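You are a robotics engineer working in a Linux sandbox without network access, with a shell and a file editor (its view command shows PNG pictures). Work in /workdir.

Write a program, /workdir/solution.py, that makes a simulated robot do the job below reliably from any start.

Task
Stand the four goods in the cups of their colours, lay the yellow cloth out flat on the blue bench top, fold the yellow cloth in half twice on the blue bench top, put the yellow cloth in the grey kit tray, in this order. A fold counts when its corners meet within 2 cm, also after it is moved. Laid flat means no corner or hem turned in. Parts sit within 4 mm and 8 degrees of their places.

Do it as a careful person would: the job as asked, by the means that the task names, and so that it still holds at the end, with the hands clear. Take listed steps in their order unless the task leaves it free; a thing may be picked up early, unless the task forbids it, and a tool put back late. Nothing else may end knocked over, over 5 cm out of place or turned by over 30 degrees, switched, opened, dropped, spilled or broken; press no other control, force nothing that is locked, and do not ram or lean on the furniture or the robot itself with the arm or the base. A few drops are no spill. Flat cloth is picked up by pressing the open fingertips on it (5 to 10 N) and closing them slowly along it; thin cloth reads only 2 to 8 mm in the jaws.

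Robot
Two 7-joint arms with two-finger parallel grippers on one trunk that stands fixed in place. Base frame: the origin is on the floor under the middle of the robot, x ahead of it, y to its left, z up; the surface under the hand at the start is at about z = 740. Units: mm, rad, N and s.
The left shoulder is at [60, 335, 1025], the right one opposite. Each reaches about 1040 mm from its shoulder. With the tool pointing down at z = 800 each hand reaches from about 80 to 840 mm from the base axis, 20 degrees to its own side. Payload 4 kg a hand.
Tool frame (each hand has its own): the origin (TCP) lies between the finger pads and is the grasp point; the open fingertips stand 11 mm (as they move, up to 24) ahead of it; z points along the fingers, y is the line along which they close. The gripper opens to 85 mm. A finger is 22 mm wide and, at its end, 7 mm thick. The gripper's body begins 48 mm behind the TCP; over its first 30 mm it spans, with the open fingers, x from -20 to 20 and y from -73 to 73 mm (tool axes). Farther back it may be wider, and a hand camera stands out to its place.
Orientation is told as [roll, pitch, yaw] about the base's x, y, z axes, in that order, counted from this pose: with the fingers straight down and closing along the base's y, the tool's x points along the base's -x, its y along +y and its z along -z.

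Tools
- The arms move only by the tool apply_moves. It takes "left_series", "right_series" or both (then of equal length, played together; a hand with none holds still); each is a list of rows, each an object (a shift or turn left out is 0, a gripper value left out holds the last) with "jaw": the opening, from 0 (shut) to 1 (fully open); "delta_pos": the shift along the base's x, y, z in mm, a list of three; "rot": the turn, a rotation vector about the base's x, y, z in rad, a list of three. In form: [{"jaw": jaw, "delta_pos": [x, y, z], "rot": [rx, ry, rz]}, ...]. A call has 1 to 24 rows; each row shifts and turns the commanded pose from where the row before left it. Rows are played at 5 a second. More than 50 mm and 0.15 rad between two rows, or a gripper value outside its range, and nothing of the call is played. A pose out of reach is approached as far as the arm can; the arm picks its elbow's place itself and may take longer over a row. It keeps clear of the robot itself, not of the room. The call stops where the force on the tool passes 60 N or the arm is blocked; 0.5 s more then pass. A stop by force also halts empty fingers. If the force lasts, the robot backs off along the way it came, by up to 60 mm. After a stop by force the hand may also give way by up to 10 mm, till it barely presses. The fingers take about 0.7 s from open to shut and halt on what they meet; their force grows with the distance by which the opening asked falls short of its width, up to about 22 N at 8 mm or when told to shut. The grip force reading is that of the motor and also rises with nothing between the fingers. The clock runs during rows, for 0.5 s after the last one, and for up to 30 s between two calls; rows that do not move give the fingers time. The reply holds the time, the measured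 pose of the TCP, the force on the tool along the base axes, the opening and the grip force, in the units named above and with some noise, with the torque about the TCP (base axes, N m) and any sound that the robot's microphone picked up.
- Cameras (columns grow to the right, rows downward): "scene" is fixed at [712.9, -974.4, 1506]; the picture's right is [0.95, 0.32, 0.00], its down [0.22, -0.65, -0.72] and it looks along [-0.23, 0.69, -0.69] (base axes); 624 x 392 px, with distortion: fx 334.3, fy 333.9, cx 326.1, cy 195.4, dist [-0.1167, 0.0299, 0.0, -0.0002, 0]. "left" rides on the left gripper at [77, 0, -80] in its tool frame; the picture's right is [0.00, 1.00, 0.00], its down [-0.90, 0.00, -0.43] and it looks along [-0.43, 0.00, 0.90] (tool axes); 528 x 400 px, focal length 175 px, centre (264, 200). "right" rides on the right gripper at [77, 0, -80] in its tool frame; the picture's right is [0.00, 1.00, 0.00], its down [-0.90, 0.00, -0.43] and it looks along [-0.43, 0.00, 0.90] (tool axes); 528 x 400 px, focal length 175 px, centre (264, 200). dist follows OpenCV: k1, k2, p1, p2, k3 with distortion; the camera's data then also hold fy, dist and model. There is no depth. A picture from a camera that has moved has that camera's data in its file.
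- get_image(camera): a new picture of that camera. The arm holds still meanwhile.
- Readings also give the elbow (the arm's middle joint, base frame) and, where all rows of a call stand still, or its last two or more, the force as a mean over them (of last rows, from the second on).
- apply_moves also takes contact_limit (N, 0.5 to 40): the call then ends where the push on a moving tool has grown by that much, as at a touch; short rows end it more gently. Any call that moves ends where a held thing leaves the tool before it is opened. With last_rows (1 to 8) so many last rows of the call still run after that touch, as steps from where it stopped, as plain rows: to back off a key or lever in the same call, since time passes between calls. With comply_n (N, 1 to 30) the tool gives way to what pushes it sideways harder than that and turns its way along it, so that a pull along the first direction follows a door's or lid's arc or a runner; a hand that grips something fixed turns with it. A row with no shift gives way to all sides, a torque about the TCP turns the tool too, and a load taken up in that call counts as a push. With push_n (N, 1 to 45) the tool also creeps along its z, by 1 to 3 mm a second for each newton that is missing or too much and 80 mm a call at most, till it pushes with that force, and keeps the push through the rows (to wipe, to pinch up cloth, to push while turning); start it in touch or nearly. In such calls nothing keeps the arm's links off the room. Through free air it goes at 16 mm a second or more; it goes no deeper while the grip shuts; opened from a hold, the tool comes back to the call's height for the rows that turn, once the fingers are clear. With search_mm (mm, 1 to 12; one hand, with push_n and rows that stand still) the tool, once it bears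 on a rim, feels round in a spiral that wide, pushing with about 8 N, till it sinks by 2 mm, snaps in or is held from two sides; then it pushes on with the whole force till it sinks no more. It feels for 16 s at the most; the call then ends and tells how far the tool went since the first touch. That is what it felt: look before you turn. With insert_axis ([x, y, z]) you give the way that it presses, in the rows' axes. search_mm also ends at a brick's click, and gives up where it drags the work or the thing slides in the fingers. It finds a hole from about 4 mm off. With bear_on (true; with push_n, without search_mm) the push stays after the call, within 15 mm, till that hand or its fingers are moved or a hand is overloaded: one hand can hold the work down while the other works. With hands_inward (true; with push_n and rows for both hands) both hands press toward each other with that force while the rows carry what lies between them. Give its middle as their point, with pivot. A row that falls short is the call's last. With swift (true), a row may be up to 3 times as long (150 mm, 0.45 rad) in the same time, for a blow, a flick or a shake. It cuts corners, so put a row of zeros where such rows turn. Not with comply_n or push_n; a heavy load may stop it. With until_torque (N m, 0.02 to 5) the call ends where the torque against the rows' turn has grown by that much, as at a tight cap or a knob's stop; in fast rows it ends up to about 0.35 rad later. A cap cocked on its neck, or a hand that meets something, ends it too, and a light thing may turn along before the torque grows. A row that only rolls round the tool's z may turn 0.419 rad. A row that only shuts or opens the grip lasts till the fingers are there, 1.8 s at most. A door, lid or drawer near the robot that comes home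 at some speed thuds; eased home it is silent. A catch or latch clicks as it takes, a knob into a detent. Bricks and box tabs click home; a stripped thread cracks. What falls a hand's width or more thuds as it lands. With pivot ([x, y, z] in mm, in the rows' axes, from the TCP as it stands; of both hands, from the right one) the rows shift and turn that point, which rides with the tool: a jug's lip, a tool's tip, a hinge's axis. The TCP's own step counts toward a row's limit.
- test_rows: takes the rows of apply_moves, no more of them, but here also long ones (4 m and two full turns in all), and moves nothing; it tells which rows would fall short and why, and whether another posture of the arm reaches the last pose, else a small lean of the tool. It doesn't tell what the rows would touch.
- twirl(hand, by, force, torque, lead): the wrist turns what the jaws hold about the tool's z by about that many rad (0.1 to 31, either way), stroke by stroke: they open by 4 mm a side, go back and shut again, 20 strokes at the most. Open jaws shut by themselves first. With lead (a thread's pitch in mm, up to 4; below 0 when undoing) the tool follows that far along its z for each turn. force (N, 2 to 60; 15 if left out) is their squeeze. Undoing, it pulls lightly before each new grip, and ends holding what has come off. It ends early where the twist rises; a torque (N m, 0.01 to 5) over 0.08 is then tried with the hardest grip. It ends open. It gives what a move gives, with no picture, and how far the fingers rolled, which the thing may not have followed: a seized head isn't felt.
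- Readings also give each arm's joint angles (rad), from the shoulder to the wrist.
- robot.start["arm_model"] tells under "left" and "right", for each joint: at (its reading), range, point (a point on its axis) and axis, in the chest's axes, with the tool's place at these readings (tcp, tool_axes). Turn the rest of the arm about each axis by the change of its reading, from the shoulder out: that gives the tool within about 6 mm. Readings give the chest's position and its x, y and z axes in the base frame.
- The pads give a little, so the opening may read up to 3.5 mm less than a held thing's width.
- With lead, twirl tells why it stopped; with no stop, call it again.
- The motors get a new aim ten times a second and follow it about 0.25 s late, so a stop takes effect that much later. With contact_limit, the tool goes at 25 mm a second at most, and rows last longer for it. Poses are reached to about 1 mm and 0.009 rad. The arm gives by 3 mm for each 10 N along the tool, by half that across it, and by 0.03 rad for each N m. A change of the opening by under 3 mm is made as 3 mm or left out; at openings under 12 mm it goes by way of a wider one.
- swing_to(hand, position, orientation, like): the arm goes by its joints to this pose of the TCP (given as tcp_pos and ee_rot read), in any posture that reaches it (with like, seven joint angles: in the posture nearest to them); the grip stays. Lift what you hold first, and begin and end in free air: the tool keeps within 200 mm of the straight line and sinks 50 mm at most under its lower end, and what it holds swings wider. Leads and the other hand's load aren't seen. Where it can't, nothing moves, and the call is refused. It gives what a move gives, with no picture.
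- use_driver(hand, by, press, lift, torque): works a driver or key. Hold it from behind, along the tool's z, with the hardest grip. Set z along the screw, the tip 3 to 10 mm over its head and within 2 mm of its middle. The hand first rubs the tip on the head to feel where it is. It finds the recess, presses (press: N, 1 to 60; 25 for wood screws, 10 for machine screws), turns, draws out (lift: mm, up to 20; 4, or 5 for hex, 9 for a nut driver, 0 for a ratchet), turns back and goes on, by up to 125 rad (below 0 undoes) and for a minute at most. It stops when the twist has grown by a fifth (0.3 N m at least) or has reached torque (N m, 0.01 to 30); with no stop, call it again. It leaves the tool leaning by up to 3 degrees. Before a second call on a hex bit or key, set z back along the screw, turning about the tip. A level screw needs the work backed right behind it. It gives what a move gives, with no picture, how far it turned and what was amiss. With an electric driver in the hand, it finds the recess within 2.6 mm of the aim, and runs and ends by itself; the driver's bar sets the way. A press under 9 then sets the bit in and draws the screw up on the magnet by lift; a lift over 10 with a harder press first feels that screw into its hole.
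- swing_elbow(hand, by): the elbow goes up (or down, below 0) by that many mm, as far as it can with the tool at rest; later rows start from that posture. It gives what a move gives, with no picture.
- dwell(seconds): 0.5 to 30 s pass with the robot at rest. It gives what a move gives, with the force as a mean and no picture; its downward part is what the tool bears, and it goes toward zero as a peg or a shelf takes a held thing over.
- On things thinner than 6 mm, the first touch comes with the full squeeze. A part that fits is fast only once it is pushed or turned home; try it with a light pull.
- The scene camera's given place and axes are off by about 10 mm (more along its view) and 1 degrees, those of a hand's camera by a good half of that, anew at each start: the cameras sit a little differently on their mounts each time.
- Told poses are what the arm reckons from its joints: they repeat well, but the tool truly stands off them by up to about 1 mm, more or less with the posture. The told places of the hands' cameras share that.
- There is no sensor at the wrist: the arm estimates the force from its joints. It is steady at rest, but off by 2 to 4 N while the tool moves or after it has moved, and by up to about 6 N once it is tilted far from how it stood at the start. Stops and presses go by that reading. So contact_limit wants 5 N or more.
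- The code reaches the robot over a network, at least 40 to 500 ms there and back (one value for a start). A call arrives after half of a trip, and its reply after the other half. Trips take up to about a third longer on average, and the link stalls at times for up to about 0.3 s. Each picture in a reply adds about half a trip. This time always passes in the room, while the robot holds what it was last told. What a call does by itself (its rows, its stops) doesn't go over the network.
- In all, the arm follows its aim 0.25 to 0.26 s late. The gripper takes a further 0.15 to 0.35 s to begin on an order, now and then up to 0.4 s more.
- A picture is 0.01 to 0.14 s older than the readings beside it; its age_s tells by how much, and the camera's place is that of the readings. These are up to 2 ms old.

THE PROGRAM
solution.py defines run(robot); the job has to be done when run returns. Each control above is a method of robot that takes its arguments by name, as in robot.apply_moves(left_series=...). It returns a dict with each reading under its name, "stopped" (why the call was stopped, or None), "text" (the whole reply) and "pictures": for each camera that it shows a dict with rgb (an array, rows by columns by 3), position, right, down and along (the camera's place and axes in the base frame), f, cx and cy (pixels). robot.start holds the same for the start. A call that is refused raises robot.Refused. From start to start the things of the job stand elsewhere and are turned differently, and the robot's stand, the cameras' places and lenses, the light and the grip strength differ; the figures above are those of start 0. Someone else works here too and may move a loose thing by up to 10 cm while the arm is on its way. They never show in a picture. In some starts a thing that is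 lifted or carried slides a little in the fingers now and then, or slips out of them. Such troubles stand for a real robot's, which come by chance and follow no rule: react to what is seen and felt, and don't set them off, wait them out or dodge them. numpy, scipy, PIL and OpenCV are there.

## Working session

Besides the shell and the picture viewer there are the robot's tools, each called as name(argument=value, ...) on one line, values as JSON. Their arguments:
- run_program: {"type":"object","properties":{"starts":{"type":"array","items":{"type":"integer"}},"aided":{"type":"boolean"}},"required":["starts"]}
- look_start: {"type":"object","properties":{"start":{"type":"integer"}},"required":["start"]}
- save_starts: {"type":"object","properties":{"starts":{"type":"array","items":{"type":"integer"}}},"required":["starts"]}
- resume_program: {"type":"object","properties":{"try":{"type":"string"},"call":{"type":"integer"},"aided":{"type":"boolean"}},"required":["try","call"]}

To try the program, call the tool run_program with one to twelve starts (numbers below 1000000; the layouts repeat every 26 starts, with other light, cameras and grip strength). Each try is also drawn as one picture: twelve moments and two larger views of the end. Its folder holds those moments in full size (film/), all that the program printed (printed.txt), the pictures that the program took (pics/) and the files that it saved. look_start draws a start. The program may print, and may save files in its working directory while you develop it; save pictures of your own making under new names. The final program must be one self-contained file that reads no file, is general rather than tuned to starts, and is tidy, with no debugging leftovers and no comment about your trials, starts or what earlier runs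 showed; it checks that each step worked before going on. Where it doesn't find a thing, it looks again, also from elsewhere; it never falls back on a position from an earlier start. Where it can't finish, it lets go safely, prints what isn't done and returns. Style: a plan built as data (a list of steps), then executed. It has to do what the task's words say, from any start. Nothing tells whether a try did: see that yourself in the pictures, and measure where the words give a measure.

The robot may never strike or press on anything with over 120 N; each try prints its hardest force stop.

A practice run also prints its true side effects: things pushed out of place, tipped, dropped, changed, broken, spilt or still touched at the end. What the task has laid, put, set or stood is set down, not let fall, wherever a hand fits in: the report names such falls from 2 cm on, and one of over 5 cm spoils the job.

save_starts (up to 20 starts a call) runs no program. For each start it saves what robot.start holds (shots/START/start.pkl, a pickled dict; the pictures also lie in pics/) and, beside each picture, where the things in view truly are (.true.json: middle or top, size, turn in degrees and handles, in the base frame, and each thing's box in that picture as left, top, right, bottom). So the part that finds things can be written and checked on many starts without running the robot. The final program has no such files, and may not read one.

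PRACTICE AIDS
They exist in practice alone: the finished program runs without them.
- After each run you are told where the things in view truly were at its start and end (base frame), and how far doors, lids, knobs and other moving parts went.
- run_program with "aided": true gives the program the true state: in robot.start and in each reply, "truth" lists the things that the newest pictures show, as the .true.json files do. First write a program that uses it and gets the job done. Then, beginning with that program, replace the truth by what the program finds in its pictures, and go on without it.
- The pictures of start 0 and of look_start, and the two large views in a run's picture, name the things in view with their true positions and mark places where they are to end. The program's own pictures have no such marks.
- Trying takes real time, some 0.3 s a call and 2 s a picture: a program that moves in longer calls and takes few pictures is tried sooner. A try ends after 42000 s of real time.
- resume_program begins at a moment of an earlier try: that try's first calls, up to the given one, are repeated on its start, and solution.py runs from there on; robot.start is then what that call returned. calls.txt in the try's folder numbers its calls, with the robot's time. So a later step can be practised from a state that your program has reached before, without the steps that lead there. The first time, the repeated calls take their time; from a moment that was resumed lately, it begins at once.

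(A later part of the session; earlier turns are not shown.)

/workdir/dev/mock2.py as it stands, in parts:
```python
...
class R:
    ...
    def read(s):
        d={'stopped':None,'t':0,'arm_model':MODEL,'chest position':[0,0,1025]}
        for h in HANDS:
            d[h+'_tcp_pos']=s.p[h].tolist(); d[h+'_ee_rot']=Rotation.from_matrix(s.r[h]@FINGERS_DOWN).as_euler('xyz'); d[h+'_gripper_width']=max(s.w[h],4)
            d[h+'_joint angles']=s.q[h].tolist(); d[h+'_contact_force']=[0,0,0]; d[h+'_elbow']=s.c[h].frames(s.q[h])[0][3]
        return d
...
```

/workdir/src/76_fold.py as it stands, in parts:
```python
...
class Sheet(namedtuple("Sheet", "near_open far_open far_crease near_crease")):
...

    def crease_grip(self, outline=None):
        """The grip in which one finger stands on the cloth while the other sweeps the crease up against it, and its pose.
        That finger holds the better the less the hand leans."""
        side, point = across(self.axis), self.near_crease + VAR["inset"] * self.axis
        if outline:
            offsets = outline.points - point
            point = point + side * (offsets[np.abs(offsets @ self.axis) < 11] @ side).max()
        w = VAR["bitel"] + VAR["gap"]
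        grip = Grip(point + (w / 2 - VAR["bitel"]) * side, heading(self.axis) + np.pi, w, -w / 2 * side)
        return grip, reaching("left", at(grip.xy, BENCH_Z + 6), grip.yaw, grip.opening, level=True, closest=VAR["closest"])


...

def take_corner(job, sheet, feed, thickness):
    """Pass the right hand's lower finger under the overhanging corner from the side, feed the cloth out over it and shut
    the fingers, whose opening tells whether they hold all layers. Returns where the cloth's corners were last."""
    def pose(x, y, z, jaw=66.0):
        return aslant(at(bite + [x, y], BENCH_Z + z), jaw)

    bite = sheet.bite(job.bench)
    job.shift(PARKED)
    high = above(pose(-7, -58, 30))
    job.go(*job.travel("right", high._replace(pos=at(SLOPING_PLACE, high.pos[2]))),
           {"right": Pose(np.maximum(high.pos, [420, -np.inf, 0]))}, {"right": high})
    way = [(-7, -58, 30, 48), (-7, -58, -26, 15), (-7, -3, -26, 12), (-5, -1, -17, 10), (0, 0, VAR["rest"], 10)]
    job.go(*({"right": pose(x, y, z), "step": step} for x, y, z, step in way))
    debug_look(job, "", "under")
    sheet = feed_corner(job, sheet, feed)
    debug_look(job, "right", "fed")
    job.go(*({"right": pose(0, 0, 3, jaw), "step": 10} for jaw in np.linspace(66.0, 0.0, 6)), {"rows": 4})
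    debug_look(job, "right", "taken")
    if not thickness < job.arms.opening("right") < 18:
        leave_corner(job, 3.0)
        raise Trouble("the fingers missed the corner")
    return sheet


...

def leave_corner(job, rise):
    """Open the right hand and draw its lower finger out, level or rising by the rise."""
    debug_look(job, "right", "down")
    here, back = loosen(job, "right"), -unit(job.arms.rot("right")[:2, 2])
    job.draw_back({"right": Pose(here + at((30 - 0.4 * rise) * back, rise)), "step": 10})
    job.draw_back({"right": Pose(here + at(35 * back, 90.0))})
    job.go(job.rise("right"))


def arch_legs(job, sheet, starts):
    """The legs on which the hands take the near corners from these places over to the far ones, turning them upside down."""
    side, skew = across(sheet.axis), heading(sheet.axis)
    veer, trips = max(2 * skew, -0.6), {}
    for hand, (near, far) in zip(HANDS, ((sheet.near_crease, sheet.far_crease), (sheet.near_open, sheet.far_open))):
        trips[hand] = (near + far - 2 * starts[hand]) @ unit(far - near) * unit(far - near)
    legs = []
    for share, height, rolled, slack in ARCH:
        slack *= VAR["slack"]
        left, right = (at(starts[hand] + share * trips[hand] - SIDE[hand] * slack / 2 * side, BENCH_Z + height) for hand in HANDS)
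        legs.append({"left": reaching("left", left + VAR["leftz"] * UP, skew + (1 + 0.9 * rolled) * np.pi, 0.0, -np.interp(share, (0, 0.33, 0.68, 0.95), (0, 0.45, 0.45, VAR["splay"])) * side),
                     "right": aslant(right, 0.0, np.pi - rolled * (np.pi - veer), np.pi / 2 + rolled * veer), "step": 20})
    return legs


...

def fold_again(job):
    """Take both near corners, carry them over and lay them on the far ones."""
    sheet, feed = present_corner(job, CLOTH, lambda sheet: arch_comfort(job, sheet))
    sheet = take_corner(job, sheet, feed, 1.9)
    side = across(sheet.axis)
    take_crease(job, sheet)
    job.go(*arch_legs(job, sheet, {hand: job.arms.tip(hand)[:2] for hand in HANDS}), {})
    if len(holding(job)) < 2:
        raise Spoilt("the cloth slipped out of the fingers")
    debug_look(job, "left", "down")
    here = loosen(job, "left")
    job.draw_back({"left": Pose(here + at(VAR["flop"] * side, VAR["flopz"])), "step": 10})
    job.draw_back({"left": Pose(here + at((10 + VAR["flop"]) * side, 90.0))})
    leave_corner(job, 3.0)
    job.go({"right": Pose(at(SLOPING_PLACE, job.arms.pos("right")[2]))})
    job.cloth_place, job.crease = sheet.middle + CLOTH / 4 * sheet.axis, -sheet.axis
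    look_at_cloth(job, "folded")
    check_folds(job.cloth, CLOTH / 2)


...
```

```bash
cd /workdir && cat src/50_job.py | head -130; cat src/70_cloth_seen.py
```

```text
# ---------------------------------------------------------------- what the robot knows, and looking around

def hand_boxes(opening):
    """The hand as boxes in tool axes: their middles and half sizes."""
    tip, half = fingertip(opening), opening / 2
    spans = [((-20, 20), (-max(half + 31, 58), max(half + 31, 58)), (-78, -48)),    # body
             ((-42, 42), (-62, 62), (-105, -78)),
             ((-62, 46), (-46, 46), (-330, -105)),                                # wrist
             ((35, 108), (-16, 16), (-112, -62)),                                 # camera
             ((35, 95), (-48, 48), (-180, -120))]
    for s in (-1, 1):
        spans += [((-11, 11), sorted((s * half, s * (half + 9))), (tip - 22, tip)),
                  ((-13, 13), sorted((s * half, s * (half + 17))), (tip - 42, tip - 22)),
                  ((-20, 20), sorted((s * half, s * (half + 31))), (-48, tip - 42))]
    spans = np.array(spans, float)
    return spans.mean(2), (spans[..., 1] - spans[..., 0]) / 2


def hand_corners(pose):
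    middles, halves = hand_boxes(pose.jaw)
    signs = np.array(list(itertools.product((-1, 1), repeat=3)))
    return pose.pos + (middles[:, None] + halves[:, None] * signs).reshape(-1, 3) @ pose.rot.T


def hand_gap(pose, points, boxes=slice(None)):
    """The least distance from the hand to any of the points."""
    if not len(points):
        return 99.0
    middles, halves = hand_boxes(pose.jaw)
    over = np.abs(((points - pose.pos) @ pose.rot)[:, None] - middles[boxes]) - halves[boxes]
    return float((np.linalg.norm(np.maximum(over, 0), axis=2) + np.minimum(over.max(2), 0)).min())


TRAVEL_Z = BENCH_Z + 135  # fingertips at this height pass over every good


def above(pose, z=TRAVEL_Z):
    """The pose raised until the lowest part of the hand is at z."""
    return pose._replace(pos=pose.pos + UP * (z - hand_corners(pose)[:, 2].min()))


class Job:
    """The robot together with all that it has found out."""

    def __init__(self, robot):
        self.robot, self.arms = robot, Arms(robot)
        self.cameras, self.views = {}, []
        for hand in HANDS:
            picture = robot.start["pictures"][hand]
            self.cameras[hand] = Camera(picture, self.arms.pos(hand))
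            self.cameras[hand].balance(picture)
            self.views.append(View(hand, self.cameras[hand], picture, self.arms.pos(hand)))
        self.bench = self.tray = None
        self.goods, self.load = {}, None
        self.seated, self.lost, self.upset = set(), set(), set()    # colours of goods
        self.heap = np.zeros((0, 3))
        self.cloth = self.crease = None      # the cloth's outline, and the side of it that is its last fold
        self.cloth_place = np.array([500.0, 200.0])
        self.overhang = False                # whether held cloth may hang beyond the bench's edge
        self.missed_folds = 0

    def look(self, hand):
        picture = self.robot.get_image(camera=hand)["pictures"][hand]
        self.views = self.views[-15:] + [View(hand, self.cameras[hand], picture, self.arms.pos(hand))]
        return self.views[-1]

    def pose(self, hand):
        return Pose(self.arms.pos(hand), self.arms.rot(hand), self.arms.opening(hand))

    def go(self, *legs, **options):
        """Move, and treat any stop as trouble."""
        stopped = self.arms.move(*legs, **options)
        if stopped:
            raise Trouble(stopped)

    def draw_back(self, leg):
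        """Move open hands off the cloth; that it leaves them on the way is no trouble."""
        if self.arms.move(leg):
            self.go(leg)

    def rise(self, hand):
        """A leg straight up to where the hand passes over all goods, if it is not there yet."""
        here = self.pose(hand)
        return {hand: Pose(at(here.pos, max(here.pos[2], above(here).pos[2])))}

    def travel(self, hand, goal):
        """Legs that take the empty hand over everything to a pose above the goods."""
        start = self.rise(hand)[hand].pos
        path = self.arms.trace([{hand: Pose(start)}, {hand: goal}])[hand]
        lowest = min(hand_corners(pose._replace(jaw=goal.jaw))[:, 2].min() for pose in path if pose.pos[2] > start[2] - 1 or pose.jaw is not None)
        extra = UP * max(0.0, TRAVEL_Z - 5 - lowest)
        return [{hand: Pose(start + extra)}, {hand: goal._replace(pos=goal.pos + extra)}, {hand: goal}]

    def shift(self, goals):
        """Take both hands over the goods to their goals: together, or one after the other if that keeps the arms apart."""
        def gap(legs):
            path = self.arms.trace(legs)
            return min(15.0, *(arm_gap(dict(zip(HANDS, poses))) for poses in zip(path["left"][1:], path["right"][1:])))

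        rise = {**self.rise("left"), **self.rise("right")}
        orders = [[goals]] + [[{hand: goals[hand]} for hand in order] for order in itertools.permutations(HANDS)]
        self.go(*max(([rise] + legs for legs in orders), key=gap), {})

    def unwind(self):
        """Lift each empty hand whose arm has fallen short of a pose, been blocked or bent its wrist the wrong way,
        and swing that arm back to how it stood at first."""
        start = self.robot.start
        for hand in sorted(self.arms.cramped):
            self.arms.move({hand: Pose(at(self.arms.pos(hand), max(self.arms.pos(hand)[2], TRAVEL_Z + 80)))})
            if self.arms.pos(hand)[2] > TRAVEL_Z + 60:
                with contextlib.suppress(Trouble):
                    self.arms.call("swing_to", hand=hand, position=list(start[hand + "_tcp_pos"]),
                                   orientation=list(start[hand + "_ee_rot"]), like=list(start[hand + "_joint angles"]))
        self.arms.cramped.clear()

    def look_from(self, hand, pose):
        self.go(*self.travel(hand, pose), {})
        return self.look(hand)

    def wall_gap(self, pose):
        """The least distance from the hand to the walls behind and left of the bench."""
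        return float(self.bench.margins(hand_corners(pose))[:, [1, 3]].min())

    def obstacles(self, without=None):
        """Points on the tray and on the goods."""
        ahead, left = (np.linspace(-half, half, int(half / 4)) for half in TRAY_HALF)
        rim = [self.tray.point(u, v) for u in ahead for v in left[[0, -1]]]
        rim += [self.tray.point(u, v) for u in (ahead[0], CUP_ROW - 35, ahead[-1]) for v in left]
        cups = [self.tray.cup(colour) + (radius + 2) * circle(16) for colour, (_, radius) in CUPS.items()]
        goods = [placing.cloud() for colour, placing in self.goods.items() if colour != without]
# ---------------------------------------------------------------- the cloth's outline

CLOTH = 315.0    # side of the square cloth
SPACING = 2.0    # between the points of an outline


def cross(a, b):
    return a[..., 0] * b[..., 1] - a[..., 1] * b[..., 0]


class Outline:
    """The cloth's silhouette on a level surface, as evenly spaced points that run anticlockwise."""

    def __init__(self, points):
        points = gaussian_filter1d(points, 0.8, axis=0, mode="wrap")
        area = cross(points, np.roll(points, -1, 0)).sum() / 2
        loop = np.r_[points, points[:1]][::int(np.sign(area))]
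        run = np.r_[0, np.cumsum(np.linalg.norm(np.diff(loop, axis=0), axis=1))]
        self.points = np.stack([np.interp(np.arange(0, run[-1], SPACING), run, loop[:, k]) for k in (0, 1)], 1)
        self.area = abs(float(area))
        moments = cv2.moments(self.points.astype(np.float32))
        self.middle = np.array([moments["m10"], moments["m01"]]) / moments["m00"]

    @property
    def spread(self):
        """The share of the cloth's full area that it covers."""
        return self.area / CLOTH ** 2

    def angles(self, arm):
        """The inner angle at every point, between the points that far before and after it."""
        steps = int(arm / SPACING)
        before, after = (np.roll(self.points, shift, 0) - self.points for shift in (steps, -steps))
        return np.arctan2(cross(after, before), (after * before).sum(1)) % (2 * np.pi)

    @cached_property
    def corners(self):
        """Indices of the points where the outline bends sharply outward."""
        angles = (self.angles(10.0) + self.angles(24.0) + self.angles(44.0)) / 3
        return np.flatnonzero((angles == minimum_filter1d(angles, 17, mode="wrap")) & (angles < 2.5))

    def between(self, first, last):
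        """The points from one index on to another."""
        return self.points[(first + np.arange((last - first) % len(self.points) + 1)) % len(self.points)]

    def depth(self, xy):
        """How far a point lies inside the outline."""
        return cv2.pointPolygonTest(self.points.astype(np.float32), tuple(map(float, xy)), True)

    @cached_property
    def frame(self):
        """The four corners, anticlockwise, of the quadrilateral whose sides fit the outline best."""
        corners = cv2.boxPoints(cv2.minAreaRect(self.points.astype(np.float32))).astype(float)
        corners = corners[::int(np.sign(cross(corners[1] - corners[0], corners[2] - corners[1])))]
        for _ in range(3):
            sides = np.roll(corners, -1, 0) - corners
            offsets = self.points[:, None] - corners
            nearest = np.abs(cross(sides, offsets) / np.linalg.norm(sides, axis=1)).argmin(1)
            shares = (offsets * sides).sum(2) / (sides ** 2).sum(1)
            lines = []
            for k in range(4):
                points = self.points[(nearest == k) & (np.abs(shares[:, k] - 0.5) < 0.42)]
                points = points if len(points) > 5 else corners[[k, (k + 1) % 4]]
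                lines.append(cv2.fitLine(points.astype(np.float32), cv2.DIST_L1, 0, 0.01, 0.01).reshape(2, 2))
            if any(abs(cross(lines[k - 1][0], lines[k][0])) < 0.5 for k in range(4)):
                break
            corners = np.array([p + u * cross(q - p, v) / cross(u, v)
                                for (u, p), (v, q) in zip(lines[-1:] + lines, lines)], float)
        return corners

    @cached_property
    def tips(self):
        """The frame's corners, moved to where they just enclose the outline close by."""
        tips = []
        for k, corner in enumerate(self.frame):
            normals = np.array([across(unit(self.frame[k - 1] - corner)), across(unit(corner - self.frame[(k + 1) % 4]))])
            close = self.points[np.linalg.norm(self.points - corner, axis=1) < self.corner_gaps[k] + 20]
            tips.append(np.linalg.solve(normals, (close @ normals.T).max(0)))
        return np.array(tips)

    @property
    def sides(self):
        return np.linalg.norm(np.roll(self.frame, -1, 0) - self.frame, axis=1)

    @property
    def corner_gaps(self):
        """How far the outline stays from each corner of its frame."""
        return np.linalg.norm(self.points[:, None] - self.frame, axis=2).min(0)

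    def corner_toward(self, way):
        """The index of the frame's corner that lies farthest in a direction."""
        return int(np.argmax(self.frame @ way))

    def side_toward(self, way):
        """The index of the frame's side, and of its first corner, that faces a direction."""
        return int(np.argmax(cross(way, np.roll(self.frame, -1, 0) - self.frame)))

    def side_point(self, k, share=0.5):
        """The place on the outline at a share of the way along the frame's side k, and the inward direction there."""
        a, b, c, d = np.roll(self.frame, -k, 0)
        point = a + share * (b - a)
        inward = unit(d + share * (c - d) - point)
        offsets = self.points - point
        close = (np.abs(cross(offsets, inward)) < 30) & (offsets @ inward < 60)
        return point + inward * (np.median(offsets[close] @ inward) if close.any() else 0.0), inward

    @property
    def raggedness(self):
        """The greatest distance from the outline to its frame."""
        frame = self.frame.astype(np.float32)
        return max(abs(cv2.pointPolygonTest(frame, tuple(point), True)) for point in self.points)


def trace_cloth(view, level=BENCH_Z + 2):
    """The outline of the largest yellow patch in a picture (or None), and whether all of it shows."""
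    count, labels, stats, _ = cv2.connectedComponentsWithStats(cv2.morphologyEx(view.mask("yellow"), cv2.MORPH_CLOSE, disc(1)))
    if count < 2 or stats[1:, cv2.CC_STAT_AREA].max() < 300:
        return None, False
    patch = (labels == 1 + stats[1:, cv2.CC_STAT_AREA].argmax()).astype(np.uint8)
    pixels, normals = view.outline(patch)
    if len(pixels) < 30:
        return None, False
    beyond = pixels + 4 * normals
    fingers = (sample(view.hsv[..., 1], beyond) < 0.2) & (beyond[:, 1] > 0.55 * view.size[1])
    whole = view.inside(cv2.findNonZero(patch)[:, 0], 5).all() and fingers.sum() < 4
    return Outline(view.on_level(pixels, level)), bool(whole)


def bluntness(view, outline, k):
    """How far the cloth's border in a close picture stays from where the edges at the outline's corner k would meet."""
    corner = outline.frame[k]
    points = view.on_level(view.outline(view.mask("yellow"))[0], BENCH_Z + 2)
    points = points[np.linalg.norm(points - corner, axis=1) < 90]
    lines = []
    for j in (1, -1):
        edge = unit(outline.frame[(k + j) % 4] - corner)
        near = points[(np.abs((points - corner) @ edge - 36) < 20) & (np.abs(cross(edge, points - corner)) < 14)]
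        if len(near) < 10:
            return max(outline.corner_gaps[k], 12.0)
        lines.append((np.median(cross(edge, near - corner)), edge))
    offsets, edges = zip(*lines)
    meeting = corner + np.linalg.solve([across(edge) for edge in edges], offsets)
    outward = -unit(edges[0] + edges[1])
    return float(((meeting - points) @ outward).min())
```

```bash
cd /workdir && grep -E "^## (hold|folded|turned|res|Done|Could)" runs/079_start127/dbg.txt | sed -n '1,200p' | tail -22 | cut -c1-190; sed -n '385,412p' runs/079_start127/calls.txt | cut -c1-160; cat exp/s1.py | grep -n -A12 "def low_look"; grep -n -A12 "def side_grips" src/7*.py
```

```text
## hold 245 {'left': [548.4, 191.3, 1.85, 40.0], 'right': [312.9, 132.7, 1.85, 40.0]} span 202.65 lay [315.  70.] [-1.  0.] 340 edge slack 14.00 land
## hold 267 {'left': [295.0, 195.4, 2.88, 48.0], 'right': [552.3, 175.0, -1.63, 40.0]} span 238.13 lay [655.  40.] [ 1. -0.] 340 edge slack 0.00 land
## hold 291 {'left': [548.7, 193.2, 1.89, 40.0], 'right': [314.0, 127.5, 1.89, 40.0]} span 203.73 lay [315.  70.] [-1.  0.] 340 edge slack 13.54 land
## hold 319 {'left': [390.6, 193.4, -1.7, 40.0], 'right': [637.5, 160.9, -1.7, 40.0]} span 209.06 lay [655.  40.] [ 1. -0.] 340 edge slack 4.94 land
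## hold 339 {'left': [386.6, -82.2, 4.67, 40.0], 'right': [639.4, -92.9, 4.67, 40.0]} span 213.03 lay [315.  80.] [-1.  0.] 340 edge slack 3.97 land
## Done: lay the cloth out flat.
## hold 369 {'left': [533.4, 225.3, -1.64, 38.0], 'right': [513.0, -63.4, 4.64, 38.0]} span 289.43 lay [383.53  10.  ] [1. 0.] 196 fold slack 0.00 drag
## Could not fold the cloth in half: the fingers missed the cloth.
## Done: lay the cloth out flat.
## hold 387 {'left': [534.6, 224.5, -1.65, 58.0], 'right': [513.0, -63.6, 4.64, 58.0]} span 288.89 lay [373.53  10.  ] [1. 0.] 186 fold slack 0.00 drag
## folded call 397 [[251, 170, 746], [246, -146, 741], [245, -146, 743], [251, 166, 747]] [316, 2, 312, 4, 316, 312] open 0.48 top 764.00 err 316/316
## Done: fold the cloth in half.
## turned call 407 [[317, 160, 746], [627, 93, 741], [627, 92, 743], [322, 158, 747]] [317, 2, 312, 5, 317, 312] open 0.49 top 764.00 err 317/317
## turned call 420 [[191, 204, 738], [498, 134, 741], [498, 133, 743], [196, 202, 741]] [315, 2, 310, 6, 315, 310] open 0.48 top 764.00 err 315/315
## Could not fold the cloth in half again: the fingers missed the crease.
## Could not fold the cloth in half again: the fingers missed the crease.
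## turned call 453 [[216, 199, 746], [524, 131, 741], [522, 130, 742], [223, 199, 746]] [315, 2, 307, 7, 314, 309] open 0.49 top 764.00 err 315/315
## turned call 464 [[189, 202, 734], [498, 135, 741], [496, 133, 742], [195, 202, 738]] [316, 3, 309, 7, 315, 310] open 0.49 top 764.00 err 316/316
## Could not fold the cloth in half again: the fingers missed the crease.
## Could not fold the cloth in half again: the fingers missed the crease.
## Could not fold the cloth in half again: the fingers missed the crease.
## Could not fold the cloth in half again: the fingers missed the crease.
385 809.7 s get_image
386 812.0 s apply_moves
387 812.0 s get_image
388 815.4 s apply_moves
389 817.9 s apply_moves
390 827.1 s apply_moves
391 831.1 s apply_moves
392 834.6 s apply_moves
393 836.0 s apply_moves
394 837.3 s apply_moves
395 838.4 s apply_moves
396 841.6 s apply_moves
397 841.7 s get_image
398 844.9 s apply_moves
399 846.7 s apply_moves
400 848.5 s apply_moves
401 852.1 s apply_moves
402 855.6 s apply_moves
403 856.6 s apply_moves
404 858.2 s apply_moves
405 859.3 s swing_elbow
406 862.9 s apply_moves
407 862.9 s get_image
408 866.6 s apply_moves
409 867.9 s swing_elbow
410 868.6 s apply_moves
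411 870.4 s apply_moves
412 872.1 s apply_moves
2:def low_look(job, xy, yaw, hand, distance=115, pitch=-0.7):
3-    rot = tool(yaw, pitch)
4-    cam = at(xy - distance * along(yaw), BENCH_Z)
5-    pose = Pose(cam - rot @ np.array([77.0, 0, -80]), rot, JAW_MAX)
6-    pose = pose._replace(pos=pose.pos + UP * (BENCH_Z + 22 - hand_corners(pose)[:, 2].min()))
7-    debug('low look', hand, ease(hand, pose.pos, pose.rot), clearance(job, [pose]), (pose.pos + rot @ np.array([77.0, 0, -80]))[2] - 740, (pose.pos + rot[:, 2] * 11)[2] - 740)
8-    if ease(hand, pose.pos, pose.rot) > 0 and clearance(job, [pose]) > 0:
9-        job.shift({**with_parked({hand: pose}), hand: pose._replace(pos=pose.pos + 110 * UP)}); job.go({hand: pose}, {}); job.look(hand)
10-        return True
11-def tell(job, label):
12-    c = corners(job)[job.order]; m = c.mean(0)
13-    OUT.append('%s ERR %.0f  %s top %.0f' % (label, spread4(job), ' '.join('%.0f,%.0f,%.0f' % (*(p - m)[:2], p[2] - 740) for p in c), truth(job)['top_z'] - 740))
14-def stow1(job):
src/74_spread.py:86:def side_grips(outline, k, share, inset, opening):
src/74_spread.py-87-    """Grips that close along side k, at a share of its length, and along the opposite side, straight across."""
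src/74_spread.py-88-    return [Grip(point + inset * inward, heading(inward), opening)
src/74_spread.py-89-            for point, inward in (outline.side_point(k, share), outline.side_point((k + 2) % 4, 1 - share))]
src/74_spread.py-90-
src/74_spread.py-91-
src/74_spread.py-92-def lift_to_turn(job, way, opening):
src/74_spread.py-93-    """The lift that turns the cloth over. It leaves a wide flap with the corner that lies in this direction on top."""
src/74_spread.py-94-    k = job.cloth.corner_toward(way)
src/74_spread.py-95-    options = sorted([(k, 0.22), ((k - 1) % 4, 0.78)], key=lambda side: abs(job.cloth.side_point(*side)[1][0]))
src/74_spread.py-96-    return next(filter(None, (lift_by_two(job, "turn", side_grips(job.cloth, *side, 12.0, opening)) for side in options)), None)
src/74_spread.py-97-
src/74_spread.py-98-
```

```bash
cd /workdir && for d in runs/079_start*; do echo "$(basename $d): $(grep -E '^## hold .* fold ' $d/dbg.txt | head -2 | sed -E 's/## hold ([0-9]+) .*, ([0-9.]+)\]\} span.* lay \[([0-9.]+) +([-0-9.]+).*/\1 w\2 end \3,\4;/' | tr '\n' ' ') miss=$(grep -c 'missed the crease' $d/dbg.txt) $(grep -E '^## folded' $d/dbg.txt | head -2| sed -E 's/.*call ([0-9]+).*top ([0-9]+).*err ([0-9\/]+)/\1 top\2 \3;/' | tr '\n' ' ')"; done; cat dev/t_cl.py | head -30
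```

```text
079_start117: 242 w38.0 end 534.23,0.; 519 w38.0 end 534.23,0.;  miss=0 252 top753 322/322; 529 top755 313/313; 
079_start118: 204 w38.0 end 533.93,10.; 229 w58.0 end 523.93,10.;  miss=0 239 top762 317/317; 283 top767 15/14; 
079_start119: 431 w38.0 end 483.73,0.; 460 w58.0 end 473.73,0.;  miss=6 470 top762 316/316; 
079_start120: 269 w38.0 end 385.94,10.; 523 w38.0 end 385.94,10.;  miss=0 279 top753 317/317; 533 top752 316/316; 
079_start121: 265 w38.0 end 484.53,0.; 400 w38.0 end 484.53,0.;  miss=0 275 top751 316/316; 444 top760 321/321; 
079_start122: 267 w38.0 end 384.88,0.;  miss=0 277 top757 319/319; 331 top767 19/13; 
079_start123: 199 w38.0 end 584.76,0.; 673 w38.0 end 584.76,0.;  miss=0 211 top751 317/317; 260 top763 13/9; 
079_start124: 229 w38.0 end 483.98,0.; 373 w38.0 end 483.98,0.;  miss=0 239 top754 316/316; 387 top755 320/320; 
079_start125: 256 w38.0 end 584.42,0.; 654 w38.0 end 584.42,10.;  miss=0 266 top754 320/320; 320 top764 17/16; 
079_start126: 185 w38.0 end 533.38,60.;  miss=0 197 top753 318/318; 243 top758 18/17; 
079_start127: 369 w38.0 end 383.53,10.; 387 w58.0 end 373.53,10.;  miss=6 397 top764 316/316; 
079_start140: 376 w38.0 end 383.89,230.; 595 w38.0 end 383.89,230.;  miss=0 388 top749 318/318; 437 top760 19/9; 
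# usage: t_cl.py cols RUN call... : enlarged crops round the fingertips
import sys; sys.path.insert(0,'/workdir/dev'); from lib import *
ims=[]
for a in sys.argv[2:]:
    if '_' in a: L,cams,V=load(a); run=a; continue
    for v in V:
        if v.i==int(a):
            im=cv2.resize(bgr(v)[170:320,184:344],None,fx=3,fy=3,interpolation=cv2.INTER_CUBIC)
            im=(255*(im/255)**0.75).astype('uint8')
            cv2.putText(im,f'{run} #{v.i} w{v.state[v.hand+"_gripper_width"]}',(4,14),0,0.5,(255,255,255),1); ims.append(im)
tile(ims,int(sys.argv[1]))
```

```bash
cd /workdir && for d in runs/079_start*; do echo "== $(basename $d)"; awk '/^## hold .* fold /{print substr($0,4,110); f=1; next} f&&/pinched/{print "     " $0; f=0}' $d/dbg.txt; done 2>&1 | cut -c1-130; cat dev/fs.py | head -40
```

```text
== 079_start117
hold 242 {'left': [565.1, 154.0, -1.38, 38.0], 'right': [621.2, -131.8, 4.91, 38.0]} span 291.24 lay [534.23  
         pinched [2.0, 2.5] [741, 741]
hold 519 {'left': [625.9, 140.2, -1.55, 38.0], 'right': [632.3, -151.3, 4.73, 38.0]} span 291.57 lay [534.23  
         pinched [2.8, 2.5] [741, 742]
== 079_start118
hold 204 {'left': [578.3, 144.0, -1.55, 38.0], 'right': [585.0, -146.6, 4.74, 38.0]} span 290.68 lay [533.93  
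         pinched [0.8, 0.0] [741, 741]
hold 229 {'left': [541.1, 142.7, -1.51, 58.0], 'right': [559.3, -148.8, 4.78, 58.0]} span 292.03 lay [523.93  
         pinched [3.6, 2.8] [741, 741]
hold 592 {'left': [639.6, 210.1, -1.53, 58.0], 'right': [651.6, -81.2, 4.75, 58.0]} span 291.56 lay [523.93  1
         pinched [2.8, 3.6] [741, 741]
== 079_start119
hold 431 {'left': [537.7, 295.4, -1.45, 38.0], 'right': [573.6, 7.4, 4.84, 38.0]} span 290.16 lay [483.73   0.
         pinched [3.6, 0.0] [741, 741]
hold 460 {'left': [487.5, 291.5, -1.46, 58.0], 'right': [520.0, 2.4, 4.82, 58.0]} span 290.96 lay [473.73   0.
         pinched [3.3, 4.0] [741, 741]
== 079_start120
hold 269 {'left': [541.1, 221.1, -1.56, 38.0], 'right': [544.4, -70.4, 4.72, 38.0]} span 291.54 lay [385.94  1
         pinched [2.9, 2.6] [742, 741]
hold 523 {'left': [537.6, 203.2, 1.59, 38.0], 'right': [543.5, -88.6, 4.73, 38.0]} span 291.87 lay [385.94  10
         pinched [2.6, 2.9] [741, 741]
== 079_start121
hold 265 {'left': [574.6, 180.1, -1.6, 38.0], 'right': [567.6, -107.3, 4.69, 38.0]} span 287.51 lay [484.53   
         pinched [2.9, 2.6] [741, 741]
hold 400 {'left': [494.8, 220.4, -1.55, 38.0], 'right': [499.7, -66.5, 4.73, 38.0]} span 286.96 lay [484.53   
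         pinched [0.0, 1.3] [741, 741]
hold 434 {'left': [480.5, 305.6, -1.49, 58.0], 'right': [502.5, 17.3, 4.79, 58.0]} span 289.12 lay [474.53   0
         pinched [9.6, 3.2] [741, 742]
hold 613 {'left': [617.0, 143.4, -1.81, 58.0], 'right': [548.2, -138.0, 4.47, 58.0]} span 289.74 lay [474.53  
         pinched [3.5, 2.9] [741, 741]
== 079_start122
hold 267 {'left': [455.7, 143.5, 1.34, 38.0], 'right': [390.1, -140.9, 4.49, 38.0]} span 291.88 lay [384.88   
         pinched [1.7, 3.3] [741, 741]
== 079_start123
hold 199 {'left': [674.4, 155.6, -1.56, 38.0], 'right': [676.4, -136.2, 4.72, 38.0]} span 291.79 lay [584.76  
         pinched [2.9, 2.9] [742, 741]
hold 673 {'left': [601.5, 150.4, -1.55, 38.0], 'right': [607.0, -137.9, 1.59, 38.0]} span 288.38 lay [584.76  
== 079_start124
hold 229 {'left': [601.8, 181.2, -1.81, 38.0], 'right': [534.0, -102.5, 4.48, 38.0]} span 291.68 lay [483.98  
         pinched [3.5, 2.9] [741, 741]
hold 373 {'left': [507.2, 121.3, -1.38, 38.0], 'right': [562.8, -163.7, 4.91, 38.0]} span 290.33 lay [483.98  
         pinched [2.9, 2.9] [741, 741]
== 079_start125
hold 256 {'left': [678.6, 182.4, -1.68, 38.0], 'right': [646.7, -106.6, 4.6, 38.0]} span 290.79 lay [584.42   
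         pinched [4.1, 3.2] [741, 742]
hold 654 {'left': [603.6, 233.4, -1.75, 38.0], 'right': [550.5, -51.3, 4.53, 38.0]} span 289.57 lay [584.42  1
         pinched [5.2, 2.8] [741, 741]
== 079_start126
hold 185 {'left': [574.4, 299.1, -1.69, 38.0], 'right': [540.6, 13.5, 4.59, 38.0]} span 287.61 lay [533.38  60
         pinched [3.0, 3.0] [741, 741]
== 079_start127
hold 369 {'left': [533.4, 225.3, -1.64, 38.0], 'right': [513.0, -63.4, 4.64, 38.0]} span 289.43 lay [383.53  1
         pinched [0.8, 0.0] [741, 741]
hold 387 {'left': [534.6, 224.5, -1.65, 58.0], 'right': [513.0, -63.6, 4.64, 58.0]} span 288.89 lay [373.53  1
         pinched [3.2, 4.1] [741, 741]
== 079_start140
hold 376 {'left': [536.0, 381.4, -1.63, 38.0], 'right': [519.8, 91.4, 4.66, 38.0]} span 290.40 lay [383.89 230
         pinched [2.8, 2.8] [741, 741]
hold 595 {'left': [538.8, 394.7, 1.57, 38.0], 'right': [539.4, 103.2, 4.71, 38.0]} span 291.51 lay [383.89 230
         pinched [2.1, 2.8] [741, 741]
# usage: fs.py NNN : the fold stages of each start, compactly
import sys,re,glob
for d in sorted(glob.glob(f'/workdir/runs/{sys.argv[1]}_start*')):
    s=''; t=0; n=0
    for l in open(d+'/dbg.txt'):
        m=re.match(r'(\d+) t(\d+)',l)
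        if m: n,t=m[1],m[2]
        m=re.match(r'## (folded|turned|stowed) call (\d+) .*\]\] \[(.*?)\] open (\S+) top (\d+).* err (\d+)/(\d+)',l)
        if m:
            D=sorted(eval(m[3])); v='%d,%d'%tuple(D[:2]) if float(m[4])>0.38 else m[6]+'/'+m[7]
            s+=f" {dict(folded='F',turned='t',stowed='S')[m[1]]}{m[2] if m[1]!='turned' else ''}[{v}]"
        m=re.match(r'## res taken .* jaws (\S+) (\S+)',l)
        if m: s+=' j%.1f'%float(m[1])
        if l.startswith('## Done: lay'): s+=f'\n    t{t} flat'
        if l.startswith('## Done: stand'): s+=f' goods t{t}'
        if l.startswith('## Done: check'): s+=f' END t{t}'
        if l.startswith('## Could not') or l.startswith('## goods failed'): s+=f" !{n}:"+l.split(': ',1)[-1].strip()[:38].replace('the ','')
        if 'Error' in l and 'dev time' not in l: s+=' '+l.strip()
    print(d.split('_start')[1],s)
```

```bash
cd /workdir && python3 - <<'E'
import re
s=open('src_ctx19a/76_fold.py').read()
for name in ('def crease_grip','def take_corner','def arch_legs','def fold_again','def leave_corner'):
    i=s.find(name)
    if i<0: continue
    j=s.find('\n\n\n',i) if not name.endswith('grip') else s.find('\n\n',i)
    print(s[i:j],'\n')
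E
grep -E "^## (folded|turned|res|Done|Could)" runs/079_start122/dbg.txt | cut -c1-200 | tail -16; python3 dev/fs.py 079
```

```text
def crease_grip(self, bench, outline=None):
        """One finger stands on the cloth while the other sweeps the crease up against it."""
        side = across(self.axis)
        point = self.near_crease + max(16.0, (bench.near + 9 - self.near_crease[0]) / self.axis[0]) * self.axis
        if outline:
            offsets = outline.points - point
            point = point + side * (offsets[np.abs(offsets @ self.axis) < 11] @ side).max()
        return Grip(point + (16 - VAR["bitel"]) * side, heading(self.axis) + np.pi, 32.0, -16 * side) 

def take_corner(job, bite):
    """Pass the right hand's lower finger under the overhanging corner from the side, and shut the fingers on it."""
    tip = at(bite, BENCH_Z)
    beside, before, under = (aslant(tip + [-7, y, z], VAR["w"]) for y, z in ((-55, 30), (-55, -VAR["deep"]), (-3, -VAR["deep"])))
    high = above(beside)
    job.go(*job.travel("right", high._replace(pos=at(SLOPING_PLACE, high.pos[2]))),
           {"right": Pose(np.maximum(high.pos, [420, -np.inf, 0]))}, {"right": high})
    job.go({"right": beside}, {"right": before, "step": 15}, {"right": under, "step": 12},
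           {"right": aslant(tip + [-4, -2, -8], VAR["w"]), "step": 10},
           *({"right": aslant(tip + 2 * UP, jaw), "step": 8} for jaw in np.linspace(VAR["w"] - 10, 0.0, 5)), {"rows": 4})
    debug_look(job, "right", "taken")
    if "right" not in holding(job):
        raise Trouble("the fingers missed the corner") 

def arch_legs(job, sheet, starts):
    """The legs on which the hands take the near corners from these places over to the far ones, turning them upside down."""
    side, skew = across(sheet.axis), heading(sheet.axis)
    trips = {}
    for hand, (near, far) in zip(HANDS, ((sheet.near_crease, sheet.far_crease), (sheet.near_open, sheet.far_open))):
        trips[hand] = (near + far - 2 * starts[hand]) @ unit(far - near) * unit(far - near)
    legs = []
    for share, height, rolled, slack in ARCH:
        slack *= VAR["slack"]
        left, right = (at(starts[hand] + share * trips[hand] - SIDE[hand] * slack / 2 * side, BENCH_Z + height) for hand in HANDS)
        legs.append({"left": reaching("left", left + 2 * UP, skew + (1 + 0.9 * rolled) * np.pi, 0.0, -VAR["splay"] * min(3 * share, 1) * side),
                     "right": aslant(right, 0.0, np.pi - rolled * (np.pi - 2 * skew), np.pi / 2 + 2 * rolled * skew), "step": 20})
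    return legs 

def fold_again(job):
    """Take both near corners, carry them over and lay them on the far ones."""
    sheet = present_corner(job, HALVED, lambda sheet: arch_comfort(job, sheet))
    side = across(sheet.axis)
    if not pinch(job, Hold({"left": sheet.crease_grip(job.bench, job.cloth)})):
        raise Trouble("the fingers missed the crease")
    take_corner(job, sheet.bite(job.bench, HALVED))
    job.go(*arch_legs(job, sheet, {hand: job.arms.tip(hand)[:2] for hand in HANDS}), {})
    if len(holding(job)) < 2:
        raise Spoilt("the cloth slipped out of the fingers")
    debug_look(job, "left", "down")
    here = job.arms.pos("left")
    job.go({"left": Pose(here + at(16 * side, -3.0), None, 36.0), "rows": 3}, {})
    job.draw_back({"left": Pose(here + at((18 + VAR["flop"]) * side, -3.0)), "step": 10})
    job.draw_back({"left": Pose(here + at((28 + VAR["flop"]) * side, 90.0))})
    leave_corner(job, 3.0)
    job.go({"right": Pose(at(SLOPING_PLACE, job.arms.pos("right")[2]))})
    job.cloth_place, job.crease = sheet.middle + CLOTH / 4 * sheet.axis, -sheet.axis
    look_at_cloth(job, "folded")
    check_folds(job.cloth, CLOTH / 2) 

def leave_corner(job, rise):
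    """Open the right hand without moving its lower finger, and draw that finger out, level or rising by the rise."""
    rot = job.arms.rot("right")
    here, back = job.arms.pos("right") + 7 * rot[:, 1] * np.sign(rot[2, 1]), -unit(rot[:2, 2])
    debug_look(job, "right", "down")
    job.go({"right": Pose(here, None, job.arms.opening("right") + 14)}, {"rows": 3})
    job.draw_back({"right": Pose(here + at((30 - 0.4 * rise) * back, rise)), "step": 10})
    job.draw_back({"right": Pose(here + at(35 * back, 90.0))})
    job.go(job.rise("right")) 

## folded call 277 [[249, -161, 741], [259, 152, 741], [244, 158, 746], [252, -157, 751]] [313, 17, 315, 11, 319, 309] open 0.50 top 757.00 err 319/319
## Done: fold the cloth in half.
## turned call 288 [[622, 87, 741], [320, 167, 741], [312, 158, 746], [619, 91, 751]] [312, 13, 314, 11, 318, 309] open 0.51 top 754.00 err 318/318
## turned call 302 [[502, 132, 741], [201, 208, 736], [191, 201, 743], [498, 136, 752]] [310, 14, 314, 12, 319, 306] open 0.51 top 755.00 err 319/319
## res taken call 309 rel [[302, -85, -1], [3, -11, 9], [298, -81, 9], [-3, -19, 16]] jaws 2.30 2.30 tip [200. 217. 742.] F [-1.  2.  3.]
## res down call 315 rel [[5, -24, -12], [2, -21, -2], [-6, -9, 9], [-10, -18, 16]] jaws 2.30 1.70 tip [496. 156. 753.] F [-2.  3.  1.]
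## res down call 319 rel [[5, -25, -12], [2, -22, -2], [-6, -9, 9], [-10, -18, 16]] jaws 2.30 35.60 tip [496. 156. 753.] F [-1.  3.  1.]
## folded call 331 [[501, 131, 741], [492, 140, 755], [494, 131, 750], [498, 133, 750]] [19, 10, 4, 10, 11, 10] open 0.26 top 767.00 err 19/13
## Done: fold the cloth in half again.
## turned call 340 [[312, 198, 741], [321, 206, 754], [313, 205, 750], [314, 200, 749]] [18, 9, 5, 8, 11, 10] open 0.26 top 768.00 err 18/12
## turned call 352 [[193, 198, 730], [199, 205, 749], [191, 204, 741], [192, 200, 741]] [21, 11, 4, 11, 13, 12] open 0.26 top 768.00 err 21/9
## res taken call 359 rel [[-2, -24, 17], [8, -22, 17], [0, -24, 18], [-1, -25, 18]] jaws 3.30 85.10 tip [201. 221. 745.] F [-1.  2.  4.]
## res hanging call 362 rel [[19, -1, 20], [14, -9, 24], [14, -6, 24], [14, -8, 24]] jaws 3.30 85.10 tip [ 471. -195.  996.] F [ 0. -1. -1.]
## res down call 365 rel [[15, -8, 23], [8, -16, 24], [9, -13, 24], [9, -15, 24]] jaws 3.30 85.10 tip [ 299. -341.  755.] F [ 2. -0.  0.]
## Done: put the cloth in the tray.
## Done: check the tray and stand clear.
117  goods t224
    t466 flat F252[10,12] t[10,13] t[11,12] t[9,12] t[8,12] !284:folds are uneven.
    t1133 flat F529[8,20] t[7,19] t[18,20] t[17,19] t[16,20] !558:folds are uneven.
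118  goods t217
    t379 flat !209:fingers missed cloth.
    t434 flat F239[3,10] t[4,10] t[6,10] j2.4 F283[15/14] t[17/16] t[20/16] j2.8 S322[264/264] !321:cloth is not all in tray.
    t1331 flat F602[6,11] t[6,12] t[11,21] j2.4 F648[27/25] t[29/28] t[31/29] j1.6 S687[104,115] !686:cloth is not all in tray.
119  goods t220
    t915 flat !440:fingers missed cloth.
    t982 flat F470[3,9] t[2,10] t[2,9] !491:fingers missed crease. !499:fingers missed crease. !507:fingers missed crease. !515:fingers missed crease. !523:fingers missed crease. !531:fingers missed crease.
120  goods t146
    t499 flat F279[7,7] t[7,8] t[7,22] j2.9 !308:stopped in row 15 (left hand): hel !335:folds are uneven.
    t1056 flat F533[4,15] t[4,15] t[5,16] t[5,19] t[5,18] j2.6 F599[20/19] t[16/15] t[18/16] j4.5 S638[18/18] END t1320
121  goods t183
    t530 flat F275[4,8] t[4,9] t[4,12] j2.9 !298:stopped in row 7 (left hand): held !308:folds are uneven.
    t880 flat !405:fingers missed cloth.
    t952 flat F444[17,26] t[15,28] t[17,27] j2.6 F493[70/69] !492:folds are uneven.
    t1367 flat F623[13,16] t[13,16] !633:folds are uneven.
122  goods t162
    t533 flat F277[11,17] t[11,13] t[12,14] j2.3 F331[19/13] t[18/12] t[21/9] j3.3 S371[24/23] END t780
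123  goods t139
    t347 flat F211[3,8] t[3,7] t[3,8] j2.4 F260[13/9] t[14/11] t[15/11] j4.0 S303[15/15] !302:folds are uneven.
    t1588 flat
124  goods t180
    t421 flat F239[8,13] t[8,13] t[9,14] j2.6 !269:stopped in row 11 (left hand): hel !279:folds are uneven.
    t798 flat F387[5,10] t[6,10] t[6,10] j2.6 F435[17/17] t[17/16] t[28/16] j4.5 S478[19/19] END t1038
125  goods t140
    t511 flat F266[7,8] t[7,7] t[8,8] t[8,12] j2.8 F320[17/16] t[18/16] t[19/16] j4.1 S363[18/18] !362:folds are uneven.
    t1417 flat F666[4,11] t[4,12] t[5,12] t[5,11] j2.4 F714[15/15] t[13/13] t[17/13] j4.1
126  goods t204
    t352 flat F197[6,10] t[7,10] t[9,12] j2.2 F243[18/17] t[17/17] t[17/16] j3.3 S285[14/13] !284:folds are uneven.
127  goods t130
    t776 flat !374:fingers missed cloth.
    t812 flat F397[2,4] t[2,5] t[2,6] !425:fingers missed crease. !437:fingers missed crease. t[2,7] t[3,7] !469:fingers missed crease. !481:fingers missed crease. !493:fingers missed crease. !505:fingers missed crease.
140  goods t383
    t744 flat F388[3,4] t[3,4] t[3,6] j2.3 F437[19/9] t[17/9] t[27/11] t[21/9] j2.8 S485[209/208] !484:cloth is not all in tray.
    t1281 flat F607[5,8] t[3,8] t[3,8] j2.3 F663[7/7] t[8/8] t[9/8] j3.7 S702[12/11] !701:folds are uneven.
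```

```bash
cd /workdir && grep -nE "^2(6[6-9]|7[0-7]) " runs/079_start122/dbg.txt | cut -c1-210; sed -n '266,279p' runs/079_start122/calls.txt; cat dev/ed.py; cat dev/hook.py | head -60
```

```text
371:266 t533.5 mv7  l[336, 144, 900] w85.1 F[0, -1, 1] e272 r[460, -450, 950] w85.1 F[-2, 1, -2] e-371 
372:267 get_image {'camera': 'left'}
378:268 t538.0 mv15  l[455, 173, 913] w38.0 F[0, 0, 0] e314 r[390, -171, 913] w37.6 F[-2, -1, -2] e-304 
379:269 t540.2 mv6  l[456, 144, 768] w38.0 F[1, 0, 1] e259 r[390, -142, 768] w37.6 F[-2, -1, -1] e-238 
380:270 t550.8 mv6 {'push_n': 7.0} l[457, 143, 765] w1.7 F[-1, 0, 7] e259 r[391, -141, 766] w3.3 F[-2, -1, 6] e-237 
382:271 t554.8 mv16  l[187, 147, 929] w1.7 F[1, -1, 0] e340 r[188, -147, 930] w2.6 F[-1, -1, -2] e-339 
383:272 t558.6 mv15  l[384, 146, 775] w1.7 F[0, 0, 1] e249 r[385, -145, 774] w2.6 F[-2, -1, -1] e-250 
384:273 t560.3 mv4  l[413, 146, 775] w50.5 F[0, 0, 0] e256 r[412, -145, 775] w50.2 F[-1, -1, -1] e-255 
385:274 t561.7 mv3  l[420, 146, 845] w50.5 F[0, 0, 1] e281 r[421, -146, 844] w50.2 F[-2, 0, -1] e-279 
386:275 t563.1 mv2  l[421, 196, 895] w50.5 F[1, -1, 0] e317 r[421, -196, 894] w50.2 F[-2, 0, -1] e-318 
387:276 t566.5 mv13  l[294, 0, 1079] w85.1 F[0, 2, 0] e267 r[460, -451, 950] w85.1 F[-2, -1, -1] e-378 
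388:277 get_image {'camera': 'left'}
266 533.5 s apply_moves
267 533.8 s get_image
268 538.0 s apply_moves
269 540.2 s apply_moves
270 550.8 s apply_moves
271 554.8 s apply_moves
272 558.6 s apply_moves
273 560.3 s apply_moves
274 561.7 s apply_moves
275 563.1 s apply_moves
276 566.5 s apply_moves
277 566.8 s get_image
278 570.4 s apply_moves
279 572.5 s apply_moves
class Ed:
    def __init__(s,p): s.p='/workdir/'+p; s.s=open(s.p).read()
    def rep(s,a,b):
        assert s.s.count(a)==1,(s.s.count(a),a); s.s=s.s.replace(a,b); return s
    def between(s,a,b,new):
        i=s.s.index(a); j=s.s.index(b,i) if b else len(s.s); s.s=s.s[:i]+new+s.s[j:]; return s
    def __enter__(s): return s
    def __exit__(s,t,*a):
        if t is None: open(s.p,'w').write(s.s)
# ======== dev only
import pickle as _pk, time as _tm, traceback as _tb
np.set_printoptions(precision=2, suppress=True, linewidth=220)
_f = open('dbg.txt', 'w'); _LOG = []
def _fmt(x):
    if isinstance(x, (float, np.floating)): return '%.2f' % x
    if isinstance(x, (Tray, Bench)): return str(np.array(x))
    return str(x)
def debug(*a): print('   ', *map(_fmt, a), file=_f, flush=True)
def note(*a): print('##', *map(_fmt, a), file=_f, flush=True)
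class _Rec:
    def __init__(s, r): s._r = r; s.start = r.start; s.Refused = r.Refused; _LOG.append(('start', r.start, {}))
    def __getattr__(s, n):
        def f(**k):
            t = _tm.time(); r = getattr(s._r, n)(**k); _LOG.append((n, r, k))
            o = {a: b for a, b in k.items() if 'series' not in a}
            if 'left_tcp_pos' in r:
                hs = [h for h in HANDS if h + '_series' in k or k.get('hand') == h]
                print(len(_LOG) - 1, 't%.1f' % r['t'], n if n != 'apply_moves' else 'mv%d' % len(k[hs[0] + '_series']), o or '',
                      *['%s%s w%.1f F%s e%d' % (h[0], np.round(r[h + '_tcp_pos']).astype(int).tolist(), r[h + '_gripper_width'], np.round(r[h + '_contact_force']).astype(int).tolist(), r[h + '_elbow'][1]) for h in hs],
                      r['stopped'] or '', *[f'{a}: {b}' for a, b in r.items() if 'reach' in a or 'sound' in a or 'heard' in a], file=_f, flush=True)
            else: print(len(_LOG) - 1, n, o, file=_f, flush=True)
            if r.get('t', 0) > globals().get('_LIMIT', 1e9): raise RuntimeError('dev time limit')
            return r
        return f
_run = run
_JOBS = []; _init0 = Job.__init__
def _init1(self, robot): _JOBS.append(self); _init0(self, robot)
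Job.__init__ = _init1
def run(robot):
    t = _tm.time()
    try: _run(_Rec(robot))
    except Exception: print(_tb.format_exc(), file=_f, flush=True); print('CRASH')
    finally:
        print('wall %.0f cpu %.0f' % (_tm.time() - t, _tm.process_time()), file=_f, flush=True)
        _pk.dump(_LOG, open('log.pkl', 'wb'))
        j = _JOBS[0]
        _pk.dump(dict(cams={h: vars(c) for h, c in j.cameras.items()}, bench=tuple(j.bench), tray=tuple(j.tray)), open('job.pkl', 'wb'))
```

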